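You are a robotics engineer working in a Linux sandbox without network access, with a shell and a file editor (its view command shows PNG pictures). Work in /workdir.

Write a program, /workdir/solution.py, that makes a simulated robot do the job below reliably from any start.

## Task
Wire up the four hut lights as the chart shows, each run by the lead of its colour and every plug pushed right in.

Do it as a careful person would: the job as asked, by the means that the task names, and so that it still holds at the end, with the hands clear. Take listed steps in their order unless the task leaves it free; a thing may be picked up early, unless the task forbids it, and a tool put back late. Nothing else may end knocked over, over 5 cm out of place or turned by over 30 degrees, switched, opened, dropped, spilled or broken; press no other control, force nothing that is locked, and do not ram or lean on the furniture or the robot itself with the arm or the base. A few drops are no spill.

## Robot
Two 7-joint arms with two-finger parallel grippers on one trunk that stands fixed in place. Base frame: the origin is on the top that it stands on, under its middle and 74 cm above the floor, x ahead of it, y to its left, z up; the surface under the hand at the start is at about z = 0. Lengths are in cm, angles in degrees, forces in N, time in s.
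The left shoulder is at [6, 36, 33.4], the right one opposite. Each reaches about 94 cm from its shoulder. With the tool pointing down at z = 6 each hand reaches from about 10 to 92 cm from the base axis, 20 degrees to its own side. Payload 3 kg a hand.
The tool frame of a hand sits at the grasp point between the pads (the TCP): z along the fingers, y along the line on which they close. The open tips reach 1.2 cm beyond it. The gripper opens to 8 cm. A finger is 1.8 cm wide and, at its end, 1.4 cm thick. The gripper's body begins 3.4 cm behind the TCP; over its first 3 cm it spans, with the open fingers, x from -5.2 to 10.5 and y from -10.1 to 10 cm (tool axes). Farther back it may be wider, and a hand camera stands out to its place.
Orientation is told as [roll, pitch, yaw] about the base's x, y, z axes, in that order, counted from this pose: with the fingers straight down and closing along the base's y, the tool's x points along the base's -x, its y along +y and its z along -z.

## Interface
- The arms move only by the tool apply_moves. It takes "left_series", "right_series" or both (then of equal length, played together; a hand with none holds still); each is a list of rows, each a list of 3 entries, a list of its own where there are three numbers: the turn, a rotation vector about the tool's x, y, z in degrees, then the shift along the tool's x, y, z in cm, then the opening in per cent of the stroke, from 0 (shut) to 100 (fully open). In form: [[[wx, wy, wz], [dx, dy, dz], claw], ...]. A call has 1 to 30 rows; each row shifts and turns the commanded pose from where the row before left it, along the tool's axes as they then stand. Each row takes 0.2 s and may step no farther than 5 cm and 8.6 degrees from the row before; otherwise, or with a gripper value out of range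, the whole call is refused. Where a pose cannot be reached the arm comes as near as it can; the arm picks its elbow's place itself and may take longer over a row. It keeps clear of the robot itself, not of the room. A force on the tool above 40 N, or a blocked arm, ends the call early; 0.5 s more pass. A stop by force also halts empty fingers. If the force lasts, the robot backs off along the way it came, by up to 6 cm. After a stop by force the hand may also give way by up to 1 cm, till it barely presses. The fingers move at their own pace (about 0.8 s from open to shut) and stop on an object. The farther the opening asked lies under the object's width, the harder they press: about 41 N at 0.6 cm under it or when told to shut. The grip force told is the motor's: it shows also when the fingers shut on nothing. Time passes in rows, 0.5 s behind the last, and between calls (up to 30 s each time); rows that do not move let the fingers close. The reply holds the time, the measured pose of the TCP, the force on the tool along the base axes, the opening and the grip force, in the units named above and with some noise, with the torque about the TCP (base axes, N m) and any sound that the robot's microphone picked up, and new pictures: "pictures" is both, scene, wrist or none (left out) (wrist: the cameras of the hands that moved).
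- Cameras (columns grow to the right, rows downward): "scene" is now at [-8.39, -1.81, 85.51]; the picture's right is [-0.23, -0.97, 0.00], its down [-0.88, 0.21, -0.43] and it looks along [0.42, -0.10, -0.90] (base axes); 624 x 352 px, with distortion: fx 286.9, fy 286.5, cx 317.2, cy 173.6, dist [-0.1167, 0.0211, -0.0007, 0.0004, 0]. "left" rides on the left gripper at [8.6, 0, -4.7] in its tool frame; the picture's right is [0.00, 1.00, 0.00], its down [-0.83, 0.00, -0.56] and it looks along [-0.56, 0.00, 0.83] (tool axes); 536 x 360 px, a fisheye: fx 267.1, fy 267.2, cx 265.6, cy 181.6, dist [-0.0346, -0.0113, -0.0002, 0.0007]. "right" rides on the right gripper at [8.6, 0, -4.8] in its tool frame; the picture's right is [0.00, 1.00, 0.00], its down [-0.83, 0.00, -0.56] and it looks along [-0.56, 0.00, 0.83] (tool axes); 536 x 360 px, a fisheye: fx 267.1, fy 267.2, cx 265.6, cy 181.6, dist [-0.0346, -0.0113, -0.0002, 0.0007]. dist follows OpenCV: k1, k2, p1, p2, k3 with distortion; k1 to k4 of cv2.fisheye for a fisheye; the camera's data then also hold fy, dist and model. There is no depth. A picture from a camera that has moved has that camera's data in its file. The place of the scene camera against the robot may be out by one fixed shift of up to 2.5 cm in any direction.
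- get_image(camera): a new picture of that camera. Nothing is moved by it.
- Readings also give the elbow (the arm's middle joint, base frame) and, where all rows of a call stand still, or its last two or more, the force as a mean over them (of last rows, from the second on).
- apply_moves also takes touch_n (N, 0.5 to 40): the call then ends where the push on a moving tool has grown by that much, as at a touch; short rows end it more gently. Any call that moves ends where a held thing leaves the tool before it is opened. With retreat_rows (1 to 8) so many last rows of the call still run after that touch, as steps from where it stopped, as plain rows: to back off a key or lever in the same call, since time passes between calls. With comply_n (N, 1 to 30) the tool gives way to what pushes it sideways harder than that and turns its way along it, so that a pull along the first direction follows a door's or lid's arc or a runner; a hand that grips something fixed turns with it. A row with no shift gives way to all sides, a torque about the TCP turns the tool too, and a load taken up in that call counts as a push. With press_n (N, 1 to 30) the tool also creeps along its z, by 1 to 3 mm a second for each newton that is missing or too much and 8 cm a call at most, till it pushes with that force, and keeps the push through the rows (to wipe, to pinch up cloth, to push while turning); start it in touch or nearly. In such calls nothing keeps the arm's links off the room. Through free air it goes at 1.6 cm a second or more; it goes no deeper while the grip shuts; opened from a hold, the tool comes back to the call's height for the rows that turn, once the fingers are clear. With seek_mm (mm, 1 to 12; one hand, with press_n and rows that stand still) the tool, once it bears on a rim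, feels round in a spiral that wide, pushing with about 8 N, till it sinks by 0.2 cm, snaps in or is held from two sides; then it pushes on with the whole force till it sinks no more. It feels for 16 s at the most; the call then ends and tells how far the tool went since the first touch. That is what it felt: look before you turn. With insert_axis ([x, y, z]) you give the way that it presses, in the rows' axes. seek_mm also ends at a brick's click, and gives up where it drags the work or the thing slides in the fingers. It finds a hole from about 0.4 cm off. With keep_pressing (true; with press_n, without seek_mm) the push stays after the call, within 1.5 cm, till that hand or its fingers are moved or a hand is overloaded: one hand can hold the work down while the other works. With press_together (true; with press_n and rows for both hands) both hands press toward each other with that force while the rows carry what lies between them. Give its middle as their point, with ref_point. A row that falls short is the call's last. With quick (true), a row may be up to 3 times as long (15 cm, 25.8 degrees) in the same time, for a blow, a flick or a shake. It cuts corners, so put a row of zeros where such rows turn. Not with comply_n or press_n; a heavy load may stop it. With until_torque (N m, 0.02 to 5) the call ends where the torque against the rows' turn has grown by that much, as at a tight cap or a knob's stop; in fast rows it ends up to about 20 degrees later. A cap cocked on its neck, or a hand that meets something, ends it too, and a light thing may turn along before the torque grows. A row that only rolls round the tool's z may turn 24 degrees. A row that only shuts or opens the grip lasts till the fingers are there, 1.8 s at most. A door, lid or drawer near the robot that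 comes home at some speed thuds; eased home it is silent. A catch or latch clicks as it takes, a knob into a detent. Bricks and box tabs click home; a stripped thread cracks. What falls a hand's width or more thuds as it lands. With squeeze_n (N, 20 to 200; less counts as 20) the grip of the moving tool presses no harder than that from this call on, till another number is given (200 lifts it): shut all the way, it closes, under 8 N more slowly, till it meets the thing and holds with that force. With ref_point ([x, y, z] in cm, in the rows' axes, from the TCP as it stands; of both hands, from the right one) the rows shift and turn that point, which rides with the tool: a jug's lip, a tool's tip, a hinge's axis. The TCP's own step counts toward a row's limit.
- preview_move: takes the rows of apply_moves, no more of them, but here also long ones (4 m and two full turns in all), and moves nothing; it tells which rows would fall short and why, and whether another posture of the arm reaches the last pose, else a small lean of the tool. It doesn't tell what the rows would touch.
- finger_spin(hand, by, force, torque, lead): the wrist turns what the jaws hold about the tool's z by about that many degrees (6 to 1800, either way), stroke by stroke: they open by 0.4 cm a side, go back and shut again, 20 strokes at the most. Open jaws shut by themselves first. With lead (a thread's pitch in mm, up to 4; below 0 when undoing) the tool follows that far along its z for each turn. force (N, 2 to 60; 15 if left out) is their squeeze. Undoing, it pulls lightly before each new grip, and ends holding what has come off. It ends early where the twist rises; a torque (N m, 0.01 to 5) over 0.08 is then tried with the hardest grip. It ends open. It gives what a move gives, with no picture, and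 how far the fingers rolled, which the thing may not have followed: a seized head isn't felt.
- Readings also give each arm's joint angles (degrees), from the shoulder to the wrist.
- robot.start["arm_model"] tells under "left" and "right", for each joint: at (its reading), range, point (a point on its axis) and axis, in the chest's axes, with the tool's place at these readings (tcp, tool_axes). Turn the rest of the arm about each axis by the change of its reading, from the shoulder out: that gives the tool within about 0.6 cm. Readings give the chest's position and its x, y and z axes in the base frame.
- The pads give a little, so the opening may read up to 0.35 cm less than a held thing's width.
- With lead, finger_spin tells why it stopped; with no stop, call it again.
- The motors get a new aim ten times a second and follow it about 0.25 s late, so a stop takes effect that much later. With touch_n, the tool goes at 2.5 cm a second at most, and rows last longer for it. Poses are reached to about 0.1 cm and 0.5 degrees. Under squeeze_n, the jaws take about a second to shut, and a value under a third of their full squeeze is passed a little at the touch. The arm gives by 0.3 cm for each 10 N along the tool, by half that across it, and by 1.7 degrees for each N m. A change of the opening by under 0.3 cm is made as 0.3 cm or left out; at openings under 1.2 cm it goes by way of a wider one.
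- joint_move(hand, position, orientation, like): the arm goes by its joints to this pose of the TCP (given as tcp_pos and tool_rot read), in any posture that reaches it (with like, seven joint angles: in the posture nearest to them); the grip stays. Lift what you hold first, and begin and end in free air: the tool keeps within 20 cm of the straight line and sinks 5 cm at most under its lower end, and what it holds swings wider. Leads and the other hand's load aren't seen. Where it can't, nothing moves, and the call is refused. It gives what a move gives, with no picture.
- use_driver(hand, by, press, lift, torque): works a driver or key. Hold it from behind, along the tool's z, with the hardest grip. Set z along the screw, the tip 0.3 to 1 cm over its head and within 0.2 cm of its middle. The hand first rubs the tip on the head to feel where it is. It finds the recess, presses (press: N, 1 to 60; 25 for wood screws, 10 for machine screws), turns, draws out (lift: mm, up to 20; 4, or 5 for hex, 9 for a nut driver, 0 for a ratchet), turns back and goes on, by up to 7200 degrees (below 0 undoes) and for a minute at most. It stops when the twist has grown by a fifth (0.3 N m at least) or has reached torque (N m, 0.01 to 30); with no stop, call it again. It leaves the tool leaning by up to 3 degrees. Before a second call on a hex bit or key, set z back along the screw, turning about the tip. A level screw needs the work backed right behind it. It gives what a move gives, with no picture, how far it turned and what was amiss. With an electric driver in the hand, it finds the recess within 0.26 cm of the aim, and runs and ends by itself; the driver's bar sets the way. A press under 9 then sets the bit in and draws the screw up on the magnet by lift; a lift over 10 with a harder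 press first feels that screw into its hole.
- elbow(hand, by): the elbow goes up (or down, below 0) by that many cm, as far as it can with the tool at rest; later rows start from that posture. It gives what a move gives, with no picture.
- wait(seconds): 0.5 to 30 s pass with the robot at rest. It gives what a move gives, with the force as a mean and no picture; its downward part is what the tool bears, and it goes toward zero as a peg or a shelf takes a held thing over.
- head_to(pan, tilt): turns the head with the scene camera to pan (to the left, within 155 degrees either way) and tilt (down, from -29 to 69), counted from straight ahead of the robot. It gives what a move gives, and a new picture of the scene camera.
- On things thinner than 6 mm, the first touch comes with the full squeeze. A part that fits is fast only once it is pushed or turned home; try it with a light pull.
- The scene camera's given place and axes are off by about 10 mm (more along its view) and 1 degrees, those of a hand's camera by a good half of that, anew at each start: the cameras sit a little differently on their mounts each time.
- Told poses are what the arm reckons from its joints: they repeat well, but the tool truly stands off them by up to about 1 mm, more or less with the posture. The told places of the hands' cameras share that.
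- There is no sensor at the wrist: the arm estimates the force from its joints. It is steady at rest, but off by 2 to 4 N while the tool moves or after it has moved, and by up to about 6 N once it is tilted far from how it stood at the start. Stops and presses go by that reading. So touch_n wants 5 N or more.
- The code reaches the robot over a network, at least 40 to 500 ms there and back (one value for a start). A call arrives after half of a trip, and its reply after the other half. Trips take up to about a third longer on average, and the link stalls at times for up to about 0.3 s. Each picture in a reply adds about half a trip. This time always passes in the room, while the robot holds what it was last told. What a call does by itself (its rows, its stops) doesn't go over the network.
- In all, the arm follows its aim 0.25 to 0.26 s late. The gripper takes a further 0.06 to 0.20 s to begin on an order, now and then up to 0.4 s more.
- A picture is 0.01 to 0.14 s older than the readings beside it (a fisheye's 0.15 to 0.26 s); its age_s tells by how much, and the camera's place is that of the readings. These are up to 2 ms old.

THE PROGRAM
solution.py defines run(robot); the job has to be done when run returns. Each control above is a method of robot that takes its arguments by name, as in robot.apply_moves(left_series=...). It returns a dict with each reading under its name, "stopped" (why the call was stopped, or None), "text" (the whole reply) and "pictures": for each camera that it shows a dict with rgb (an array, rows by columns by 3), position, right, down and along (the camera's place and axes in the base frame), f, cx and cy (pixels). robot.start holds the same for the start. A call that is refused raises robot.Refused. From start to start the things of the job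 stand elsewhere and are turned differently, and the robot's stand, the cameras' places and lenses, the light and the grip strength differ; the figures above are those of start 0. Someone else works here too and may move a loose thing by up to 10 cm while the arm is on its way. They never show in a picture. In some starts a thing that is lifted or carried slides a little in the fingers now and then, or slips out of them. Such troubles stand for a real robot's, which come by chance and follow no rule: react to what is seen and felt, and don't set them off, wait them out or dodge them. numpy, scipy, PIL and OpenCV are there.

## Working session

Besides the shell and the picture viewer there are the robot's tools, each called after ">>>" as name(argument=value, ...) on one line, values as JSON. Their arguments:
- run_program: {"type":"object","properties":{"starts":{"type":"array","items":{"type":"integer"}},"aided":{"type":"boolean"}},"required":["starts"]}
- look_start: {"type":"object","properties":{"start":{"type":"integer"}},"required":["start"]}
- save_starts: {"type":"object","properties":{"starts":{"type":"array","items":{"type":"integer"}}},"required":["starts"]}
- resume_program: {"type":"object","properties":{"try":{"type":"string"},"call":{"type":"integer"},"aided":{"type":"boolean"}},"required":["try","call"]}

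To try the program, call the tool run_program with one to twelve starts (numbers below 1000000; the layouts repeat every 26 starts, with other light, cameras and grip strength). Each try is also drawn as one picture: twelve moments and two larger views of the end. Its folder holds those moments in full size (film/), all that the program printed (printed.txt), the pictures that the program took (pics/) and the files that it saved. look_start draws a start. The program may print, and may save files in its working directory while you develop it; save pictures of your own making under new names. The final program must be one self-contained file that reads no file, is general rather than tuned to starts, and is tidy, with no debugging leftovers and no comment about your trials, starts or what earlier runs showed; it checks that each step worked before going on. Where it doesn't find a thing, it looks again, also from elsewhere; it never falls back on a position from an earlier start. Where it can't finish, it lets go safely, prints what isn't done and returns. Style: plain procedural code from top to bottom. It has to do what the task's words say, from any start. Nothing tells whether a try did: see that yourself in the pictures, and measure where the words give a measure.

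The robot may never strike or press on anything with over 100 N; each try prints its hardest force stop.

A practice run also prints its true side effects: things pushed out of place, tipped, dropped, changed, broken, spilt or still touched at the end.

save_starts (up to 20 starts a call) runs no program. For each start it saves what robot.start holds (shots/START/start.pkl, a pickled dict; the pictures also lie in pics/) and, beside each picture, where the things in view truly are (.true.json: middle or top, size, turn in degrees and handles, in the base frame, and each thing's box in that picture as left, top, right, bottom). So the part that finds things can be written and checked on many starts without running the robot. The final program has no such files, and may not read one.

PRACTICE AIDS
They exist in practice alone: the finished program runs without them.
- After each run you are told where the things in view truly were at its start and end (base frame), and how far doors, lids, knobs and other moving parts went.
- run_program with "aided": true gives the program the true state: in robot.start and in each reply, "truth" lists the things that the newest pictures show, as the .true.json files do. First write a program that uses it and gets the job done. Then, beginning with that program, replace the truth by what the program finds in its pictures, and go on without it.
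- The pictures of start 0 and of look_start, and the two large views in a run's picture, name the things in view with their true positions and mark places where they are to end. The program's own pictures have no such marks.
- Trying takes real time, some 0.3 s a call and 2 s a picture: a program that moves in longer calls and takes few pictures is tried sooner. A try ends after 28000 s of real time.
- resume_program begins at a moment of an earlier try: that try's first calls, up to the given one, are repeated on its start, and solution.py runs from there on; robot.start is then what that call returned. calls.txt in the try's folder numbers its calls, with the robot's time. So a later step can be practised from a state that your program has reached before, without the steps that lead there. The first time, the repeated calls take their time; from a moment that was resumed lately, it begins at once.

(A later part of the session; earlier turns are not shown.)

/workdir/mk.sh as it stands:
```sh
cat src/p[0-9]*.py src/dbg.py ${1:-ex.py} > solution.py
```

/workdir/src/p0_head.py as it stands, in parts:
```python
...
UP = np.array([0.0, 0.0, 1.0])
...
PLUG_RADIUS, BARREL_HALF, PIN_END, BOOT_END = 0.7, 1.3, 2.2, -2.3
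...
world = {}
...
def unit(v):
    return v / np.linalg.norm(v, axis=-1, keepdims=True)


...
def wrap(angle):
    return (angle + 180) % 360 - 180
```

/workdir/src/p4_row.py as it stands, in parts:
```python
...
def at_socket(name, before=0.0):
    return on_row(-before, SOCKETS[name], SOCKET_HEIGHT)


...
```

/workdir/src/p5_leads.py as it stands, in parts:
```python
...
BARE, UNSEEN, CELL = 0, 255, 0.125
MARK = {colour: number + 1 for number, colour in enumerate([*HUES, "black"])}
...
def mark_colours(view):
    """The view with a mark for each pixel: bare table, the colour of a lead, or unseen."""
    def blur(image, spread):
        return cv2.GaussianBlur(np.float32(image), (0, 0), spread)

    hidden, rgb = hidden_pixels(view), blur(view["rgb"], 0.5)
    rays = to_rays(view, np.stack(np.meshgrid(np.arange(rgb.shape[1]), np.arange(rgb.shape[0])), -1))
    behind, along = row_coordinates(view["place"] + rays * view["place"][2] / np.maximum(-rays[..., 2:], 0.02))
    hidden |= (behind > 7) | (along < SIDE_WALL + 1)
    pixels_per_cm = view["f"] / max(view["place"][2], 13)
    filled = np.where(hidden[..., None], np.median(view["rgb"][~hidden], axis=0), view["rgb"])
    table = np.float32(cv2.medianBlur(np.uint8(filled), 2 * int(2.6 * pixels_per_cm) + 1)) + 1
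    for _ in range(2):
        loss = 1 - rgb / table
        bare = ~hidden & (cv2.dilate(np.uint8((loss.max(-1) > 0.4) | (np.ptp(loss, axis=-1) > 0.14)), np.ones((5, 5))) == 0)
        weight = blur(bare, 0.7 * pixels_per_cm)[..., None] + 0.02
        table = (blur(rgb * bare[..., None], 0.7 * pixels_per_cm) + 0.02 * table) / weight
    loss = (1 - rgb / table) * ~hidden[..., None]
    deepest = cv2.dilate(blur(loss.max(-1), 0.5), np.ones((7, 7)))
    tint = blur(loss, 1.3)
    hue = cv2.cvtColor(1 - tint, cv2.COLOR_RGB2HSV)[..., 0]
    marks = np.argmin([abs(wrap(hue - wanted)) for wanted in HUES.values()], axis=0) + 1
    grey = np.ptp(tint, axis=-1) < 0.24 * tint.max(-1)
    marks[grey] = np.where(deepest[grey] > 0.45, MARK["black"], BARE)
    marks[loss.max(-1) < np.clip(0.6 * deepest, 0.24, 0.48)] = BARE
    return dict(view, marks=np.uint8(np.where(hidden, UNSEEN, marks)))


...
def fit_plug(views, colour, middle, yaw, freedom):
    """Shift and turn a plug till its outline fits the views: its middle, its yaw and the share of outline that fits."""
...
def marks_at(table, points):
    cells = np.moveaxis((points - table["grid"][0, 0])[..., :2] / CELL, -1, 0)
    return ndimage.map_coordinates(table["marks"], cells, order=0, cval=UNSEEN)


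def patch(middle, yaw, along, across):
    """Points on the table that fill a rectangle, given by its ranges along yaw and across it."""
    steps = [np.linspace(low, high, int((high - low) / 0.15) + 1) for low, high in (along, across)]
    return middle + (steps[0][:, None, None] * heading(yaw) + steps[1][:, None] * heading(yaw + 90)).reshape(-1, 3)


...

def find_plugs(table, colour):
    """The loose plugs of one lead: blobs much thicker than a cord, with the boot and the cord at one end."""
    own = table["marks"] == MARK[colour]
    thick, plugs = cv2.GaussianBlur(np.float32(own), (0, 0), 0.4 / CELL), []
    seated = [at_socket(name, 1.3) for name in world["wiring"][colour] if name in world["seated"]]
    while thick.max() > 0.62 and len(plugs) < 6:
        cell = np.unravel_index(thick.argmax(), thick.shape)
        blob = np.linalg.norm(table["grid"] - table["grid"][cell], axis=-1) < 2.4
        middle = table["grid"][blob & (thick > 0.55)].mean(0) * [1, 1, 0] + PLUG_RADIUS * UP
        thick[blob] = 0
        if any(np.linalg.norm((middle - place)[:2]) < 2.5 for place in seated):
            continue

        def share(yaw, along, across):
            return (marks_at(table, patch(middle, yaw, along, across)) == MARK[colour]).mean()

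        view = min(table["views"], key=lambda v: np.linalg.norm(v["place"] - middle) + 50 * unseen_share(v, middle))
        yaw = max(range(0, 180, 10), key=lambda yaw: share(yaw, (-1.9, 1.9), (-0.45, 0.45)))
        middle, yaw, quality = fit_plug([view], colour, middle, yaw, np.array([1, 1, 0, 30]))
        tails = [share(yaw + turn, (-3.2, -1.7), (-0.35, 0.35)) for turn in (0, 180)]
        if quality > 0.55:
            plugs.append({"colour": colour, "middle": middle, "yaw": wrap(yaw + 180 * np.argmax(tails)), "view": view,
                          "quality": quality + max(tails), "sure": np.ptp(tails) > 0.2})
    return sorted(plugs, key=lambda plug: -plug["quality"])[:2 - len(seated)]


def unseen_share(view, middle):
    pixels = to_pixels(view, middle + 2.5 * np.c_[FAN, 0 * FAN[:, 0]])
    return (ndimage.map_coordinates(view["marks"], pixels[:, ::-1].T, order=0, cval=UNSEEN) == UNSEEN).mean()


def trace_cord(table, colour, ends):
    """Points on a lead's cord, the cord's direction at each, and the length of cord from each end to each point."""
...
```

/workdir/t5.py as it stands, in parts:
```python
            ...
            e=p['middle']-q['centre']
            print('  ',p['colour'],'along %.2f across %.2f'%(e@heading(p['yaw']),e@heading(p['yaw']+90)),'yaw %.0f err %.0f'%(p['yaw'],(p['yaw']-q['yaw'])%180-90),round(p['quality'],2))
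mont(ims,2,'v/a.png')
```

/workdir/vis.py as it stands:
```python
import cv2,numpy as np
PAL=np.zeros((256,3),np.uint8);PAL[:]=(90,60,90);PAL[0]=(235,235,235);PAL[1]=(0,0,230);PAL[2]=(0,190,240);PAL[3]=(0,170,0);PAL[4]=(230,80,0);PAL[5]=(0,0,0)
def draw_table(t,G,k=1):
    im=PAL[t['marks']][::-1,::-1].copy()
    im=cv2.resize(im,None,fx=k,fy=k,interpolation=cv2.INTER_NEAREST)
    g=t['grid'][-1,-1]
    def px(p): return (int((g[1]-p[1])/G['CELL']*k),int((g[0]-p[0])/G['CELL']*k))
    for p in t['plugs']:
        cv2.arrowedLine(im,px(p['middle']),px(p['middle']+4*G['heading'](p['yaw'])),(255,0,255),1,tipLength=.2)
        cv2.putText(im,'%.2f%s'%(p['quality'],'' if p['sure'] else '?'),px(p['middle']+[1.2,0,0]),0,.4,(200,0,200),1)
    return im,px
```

View /workdir/v/a.png

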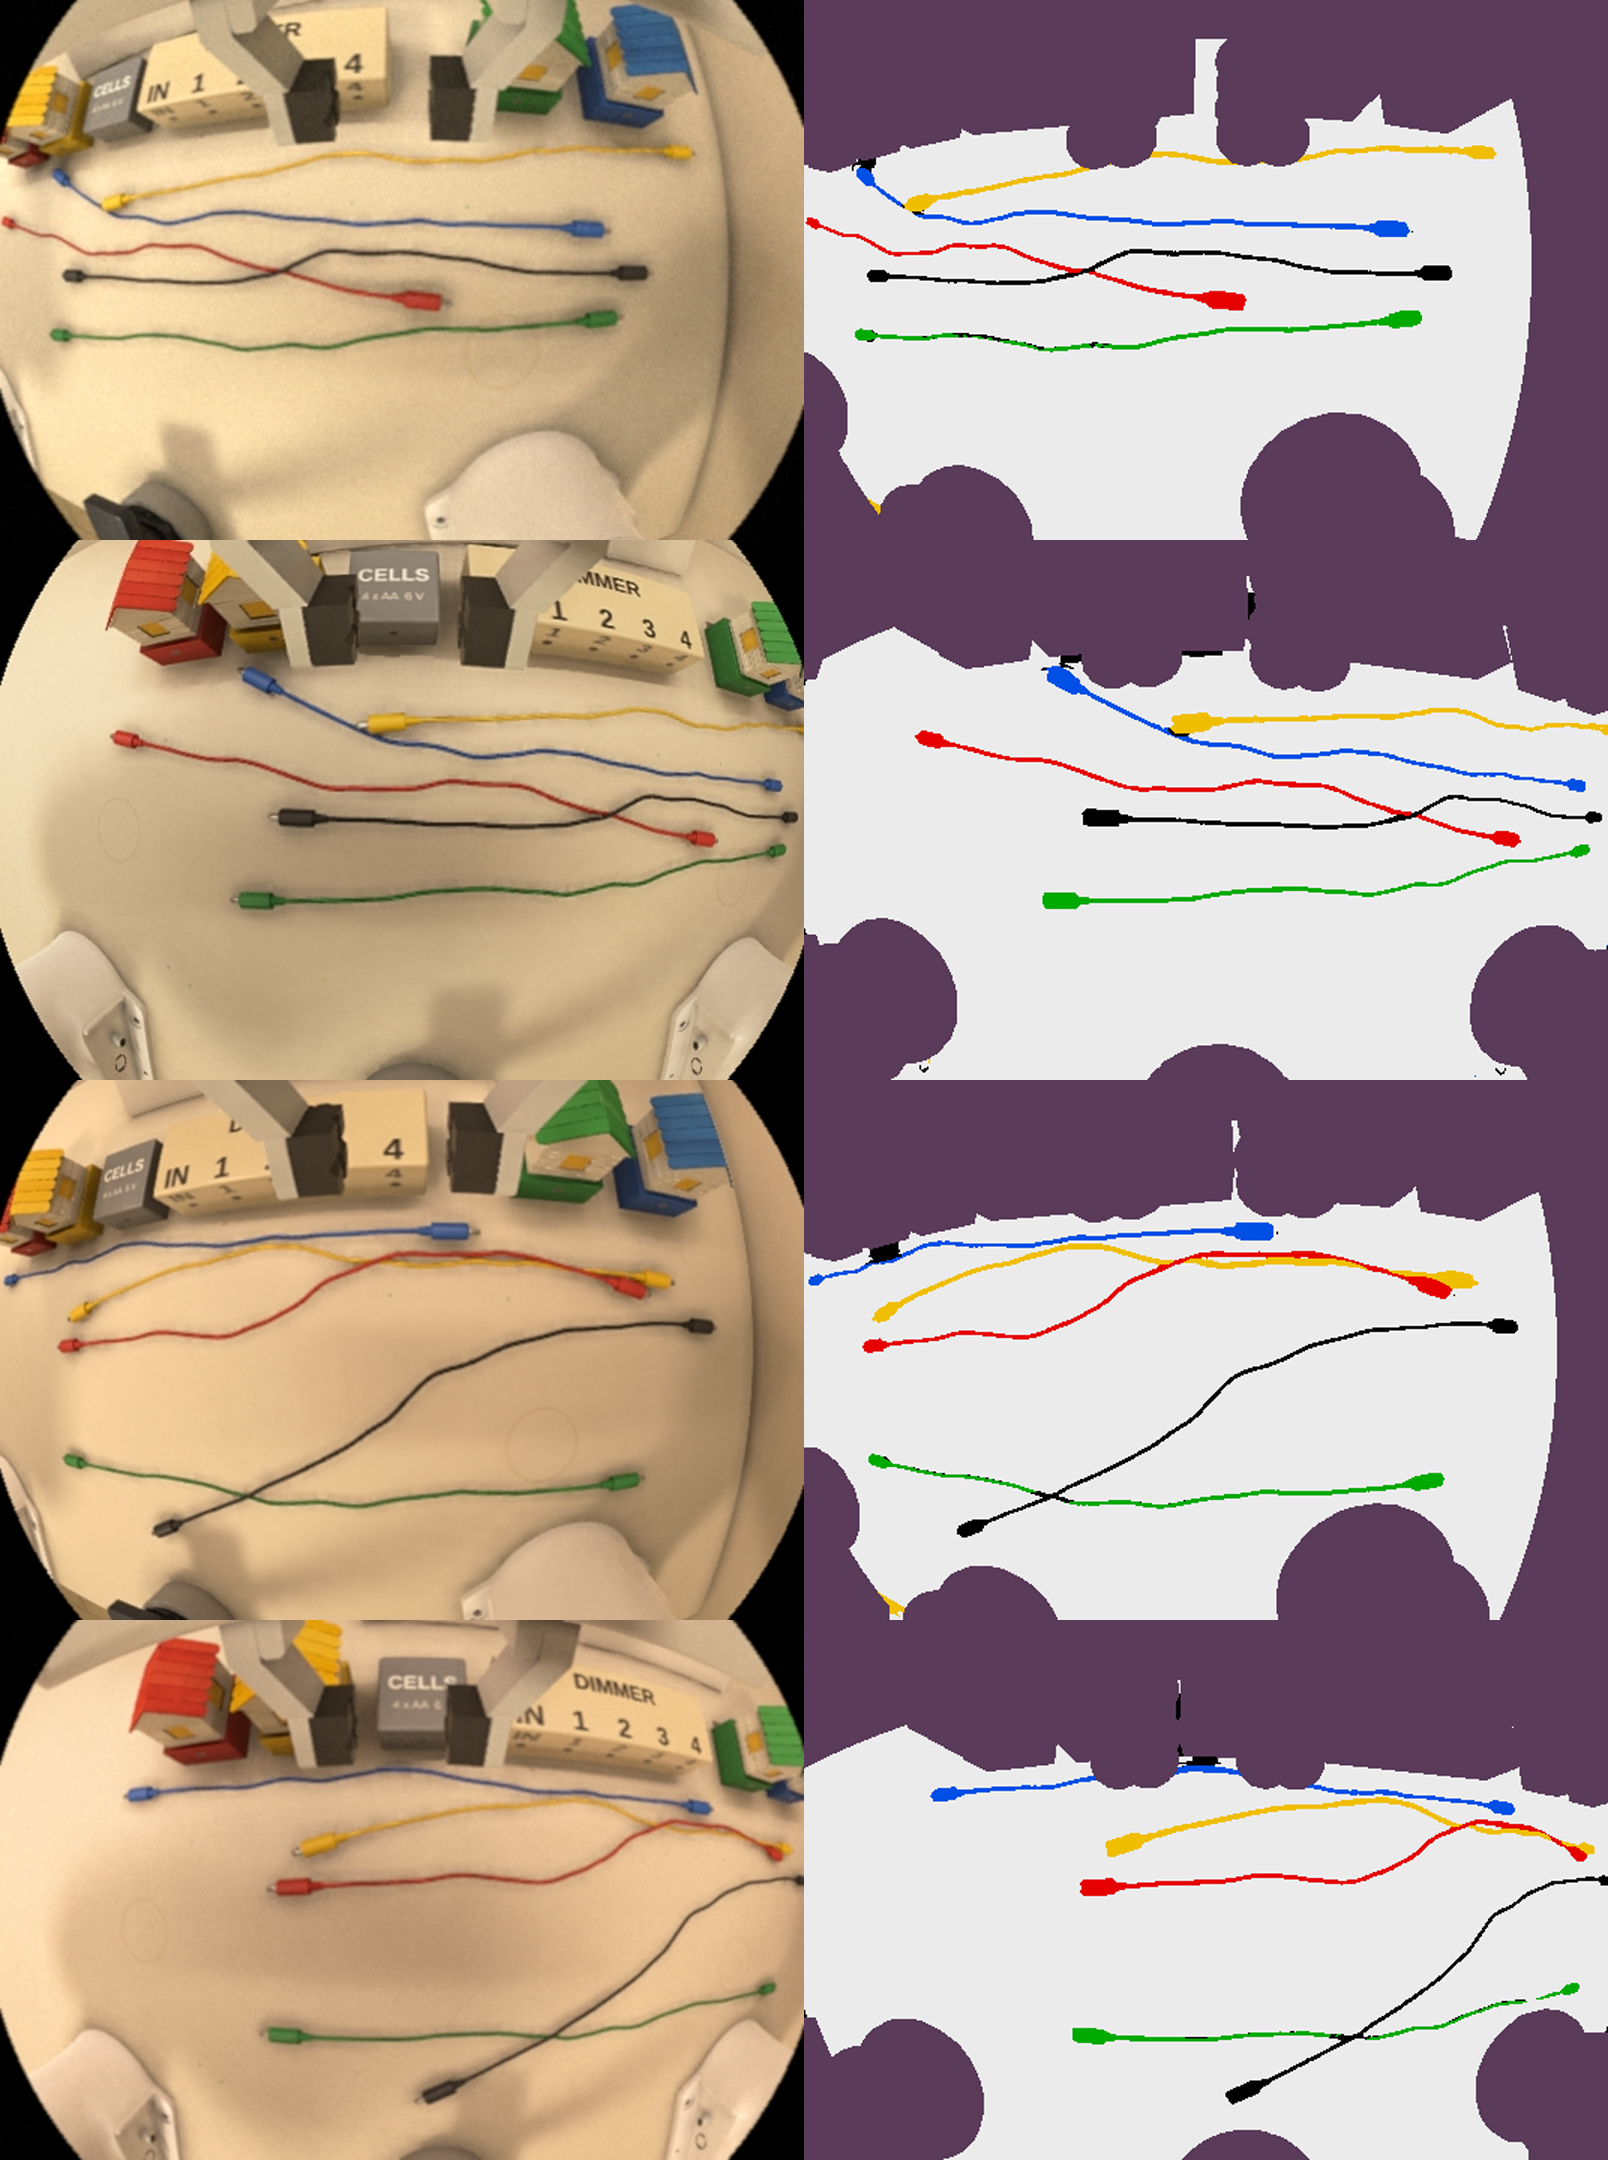

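```bash
cd /workdir && python - <<'EOF'
s=open('src/p5_leads.py').read()
s=s.replace('''    grey = np.ptp(tint, axis=-1) < 0.24 * tint.max(-1)
    marks[grey] = np.where(deepest[grey] > 0.45, MARK["black"], BARE)
''','''    light = rgb.mean(-1) * ~hidden
    around = cv2.morphologyEx(light, cv2.MORPH_CLOSE, cv2.getStructuringElement(cv2.MORPH_ELLIPSE, (span, span)))
    grey = np.ptp(tint, axis=-1) < 0.21 * tint.max(-1)
    marks[grey] = np.where((deepest > 0.45) & (light < 0.7 * around), MARK["black"], BARE)[grey]
''').replace('''    filled = np.where''','''    span = 2 * int(1.3 * pixels_per_cm) + 1
    filled = np.where''').replace('2 * int(2.6 * pixels_per_cm) + 1)) + 1','2 * span + 1)) + 1')
a=s.index('def find_plugs('); b=s.index('def unseen_share(')
s=s[:a]+'''def find_plugs(table, colour):
    """The loose plugs of one lead: blobs much thicker than a cord, with the boot and the cord at one end."""
    own = table["marks"] == MARK[colour]
    thick, plugs = cv2.GaussianBlur(np.float32(own), (0, 0), 0.4 / CELL), []
    seated = [at_socket(name, 1.5) for name in world["wiring"][colour] if name in world["seated"]]
    for _ in range(8):
        cell = np.unravel_index(thick.argmax(), thick.shape)
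        if thick[cell] < 0.65:
            break
        blob = np.linalg.norm(table["grid"] - table["grid"][cell], axis=-1) < 1.8
        middle = table["grid"][blob & (thick > 0.6)].mean(0) * [1, 1, 0] + PLUG_RADIUS * UP
        thick[blob] = 0
        view = min(table["views"], key=lambda v: np.linalg.norm(v["place"] - middle) + 50 * unseen_share(v, middle))
        if any(np.linalg.norm(unit(middle - view["place"]) - unit(place - view["place"])) < 0.06 for place in seated):
            continue

        def share(yaw, along, across):
            return (marks_at(table, patch(middle, yaw, along, across)) == MARK[colour]).mean()

        yaw = max(range(0, 180, 10), key=lambda yaw: share(yaw, (-2.1, 2.1), (-0.45, 0.45)))
        middle, yaw, fit = fit_plug([view], colour, middle, yaw, np.array([1, 1, 0, 30]))
        tails = [share(yaw + turn, (-3.4, -1.9), (-0.5, 0.5)) for turn in (0, 180)]
        plugs.append({"colour": colour, "middle": middle, "yaw": wrap(yaw + 180 * np.argmax(tails)), "view": view,
                      "fit": fit, "tail": np.ptp(tails)})
    best = []
    for plug in sorted(plugs, key=lambda plug: -plug["fit"] - plug["tail"]):
        if plug["fit"] > 0.5 and all(np.linalg.norm(plug["middle"] - other["middle"]) > 1.25 for other in best):
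            best.append(plug)
    return best[:2 - len(seated)]


'''+s[b:]
open('src/p5_leads.py','w').write(s)
v=open('vis.py').read().replace("'%.2f%s'%(p['quality'],'' if p['sure'] else '?')","'%.2f %.2f'%(p['fit'],p['tail'])")
open('vis.py','w').write(v)
v=open('t5.py').read().replace("round(p['quality'],2)","round(p['fit'],2),round(p['tail'],2),round(np.linalg.norm(p['middle']-p['view']['place']))")
open('t5.py','w').write(v)
EOF
sh mk.sh && time python t5.py runs/012_start0 runs/012_start15
```

```text
True (array([ 39.79, -13.59,   0.  ]), -0.24178529590342634)
DBG row [ 39.5  -13.49   0.  ] -0.04 [0.29 0.5  0.38 0.5  0.5  0.5  0.5  0.5  0.21 0.1 ] [0.04 0.02 0.03 0.04 0.02 0.01 0.01 0.03 0.01 0.01]
True 3.0367305278778076
t 0.9502050876617432
   red along 0.03 across 0.02 yaw -97 err -5 0.92 0.4 30
   red along -0.12 across -0.08 yaw 81 err 17 0.87 0.31 33
   yellow along -0.21 across 0.06 yaw 100 err 7 0.97 0.43 32
   yellow along -0.07 across 0.02 yaw -86 err -3 0.88 0.36 41
   green along 0.17 across 0.01 yaw -88 err -7 0.93 0.35 34
   green along -0.16 across 0.03 yaw 102 err 14 0.87 0.29 30
   blue along -0.03 across -0.16 yaw 56 err -11 1.0 0.32 31
   blue along 0.10 across 0.03 yaw -89 err 22 0.93 0.31 33
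   black along -0.18 across 0.00 yaw 84 err -6 0.9 0.38 30
   black along 0.09 across -0.02 yaw -95 err -4 0.88 0.19 35
t 1.0016396045684814
   red along -0.03 across 0.00 yaw -94 err -2 0.92 0.35 31
   red along -0.15 across 0.02 yaw 78 err 14 0.95 0.08 39
   yellow along -0.03 across 0.13 yaw 91 err -2 0.92 0.43 29
   yellow along -0.07 across -0.04 yaw -83 err -0 0.92 0.34 33
   green along -0.03 across 0.00 yaw -90 err -9 0.93 0.32 29
   green along -0.03 across 0.03 yaw 89 err 1 0.87 0.3 32
   blue along 0.04 across -0.04 yaw -95 err 16 0.93 0.4 29
   blue along -0.11 across -0.01 yaw 60 err -7 0.93 0.22 32
   black along -0.05 across -0.08 yaw -90 err 1 0.95 0.3 29
   black along -0.08 across 0.04 yaw 96 err 6 0.7 0.25 30
True (array([ 41.38, -11.16,   0.  ]), -0.6506735172720113)
DBG row [ 39.57 -13.57   0.  ] 0.09 [0.3  0.5  0.5  0.5  0.5  0.5  0.5  0.5  0.14 0.12] [0.03 0.02 0.01 0.01 0.01 0.02 0.03 0.01 0.04 0.05]
True 2.410574197769165
t 0.7990219593048096
   red along -0.25 across -0.07 yaw 89 err -4 0.92 0.31 29
   red along 0.14 across -0.01 yaw -102 err -2 0.93 0.27 34
   yellow along -0.30 across 0.03 yaw 108 err 2 0.93 0.34 29
   yellow along 0.05 across -0.06 yaw -90 err 3 0.88 0.19 35
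   green along -0.21 across -0.08 yaw 94 err 7 0.93 0.42 31
   green along 0.02 across -0.00 yaw -88 err -0 0.95 0.32 35
   blue along 1.96 across -0.12 yaw -77 err -36 0.71 0.71 31
   blue along 0.17 across -0.06 yaw -90 err 6 0.95 0.38 30
   black along -0.20 across -0.07 yaw 113 err -2 0.93 0.45 36
   black along 0.03 across -0.08 yaw -93 err -3 0.95 0.06 38
t 0.9272260665893555
   red along -0.10 across -0.12 yaw 90 err -3 0.93 0.36 31
   red along 0.04 across 0.13 yaw -107 err -7 0.9 0.31 31
   yellow along -0.15 across -0.05 yaw 107 err 1 0.93 0.44 31
   yellow along 0.02 across 0.07 yaw -89 err 4 0.85 0.35 32
   green along -0.07 across -0.14 yaw 89 err 2 0.92 0.38 34
   green along -0.06 across 0.09 yaw -93 err -5 0.92 0.35 33
   blue along -0.11 across -0.12 yaw 88 err -51 0.92 0.25 40
   blue along 0.09 across 0.07 yaw -88 err 8 0.92 0.18 33
   black along -0.09 across -0.12 yaw 117 err 2 0.93 0.39 35
   black along -0.03 across 0.04 yaw -95 err -5 0.95 0.35 33
real	0m9.866s
user	0m8.992s
sys	0m0.647s
```

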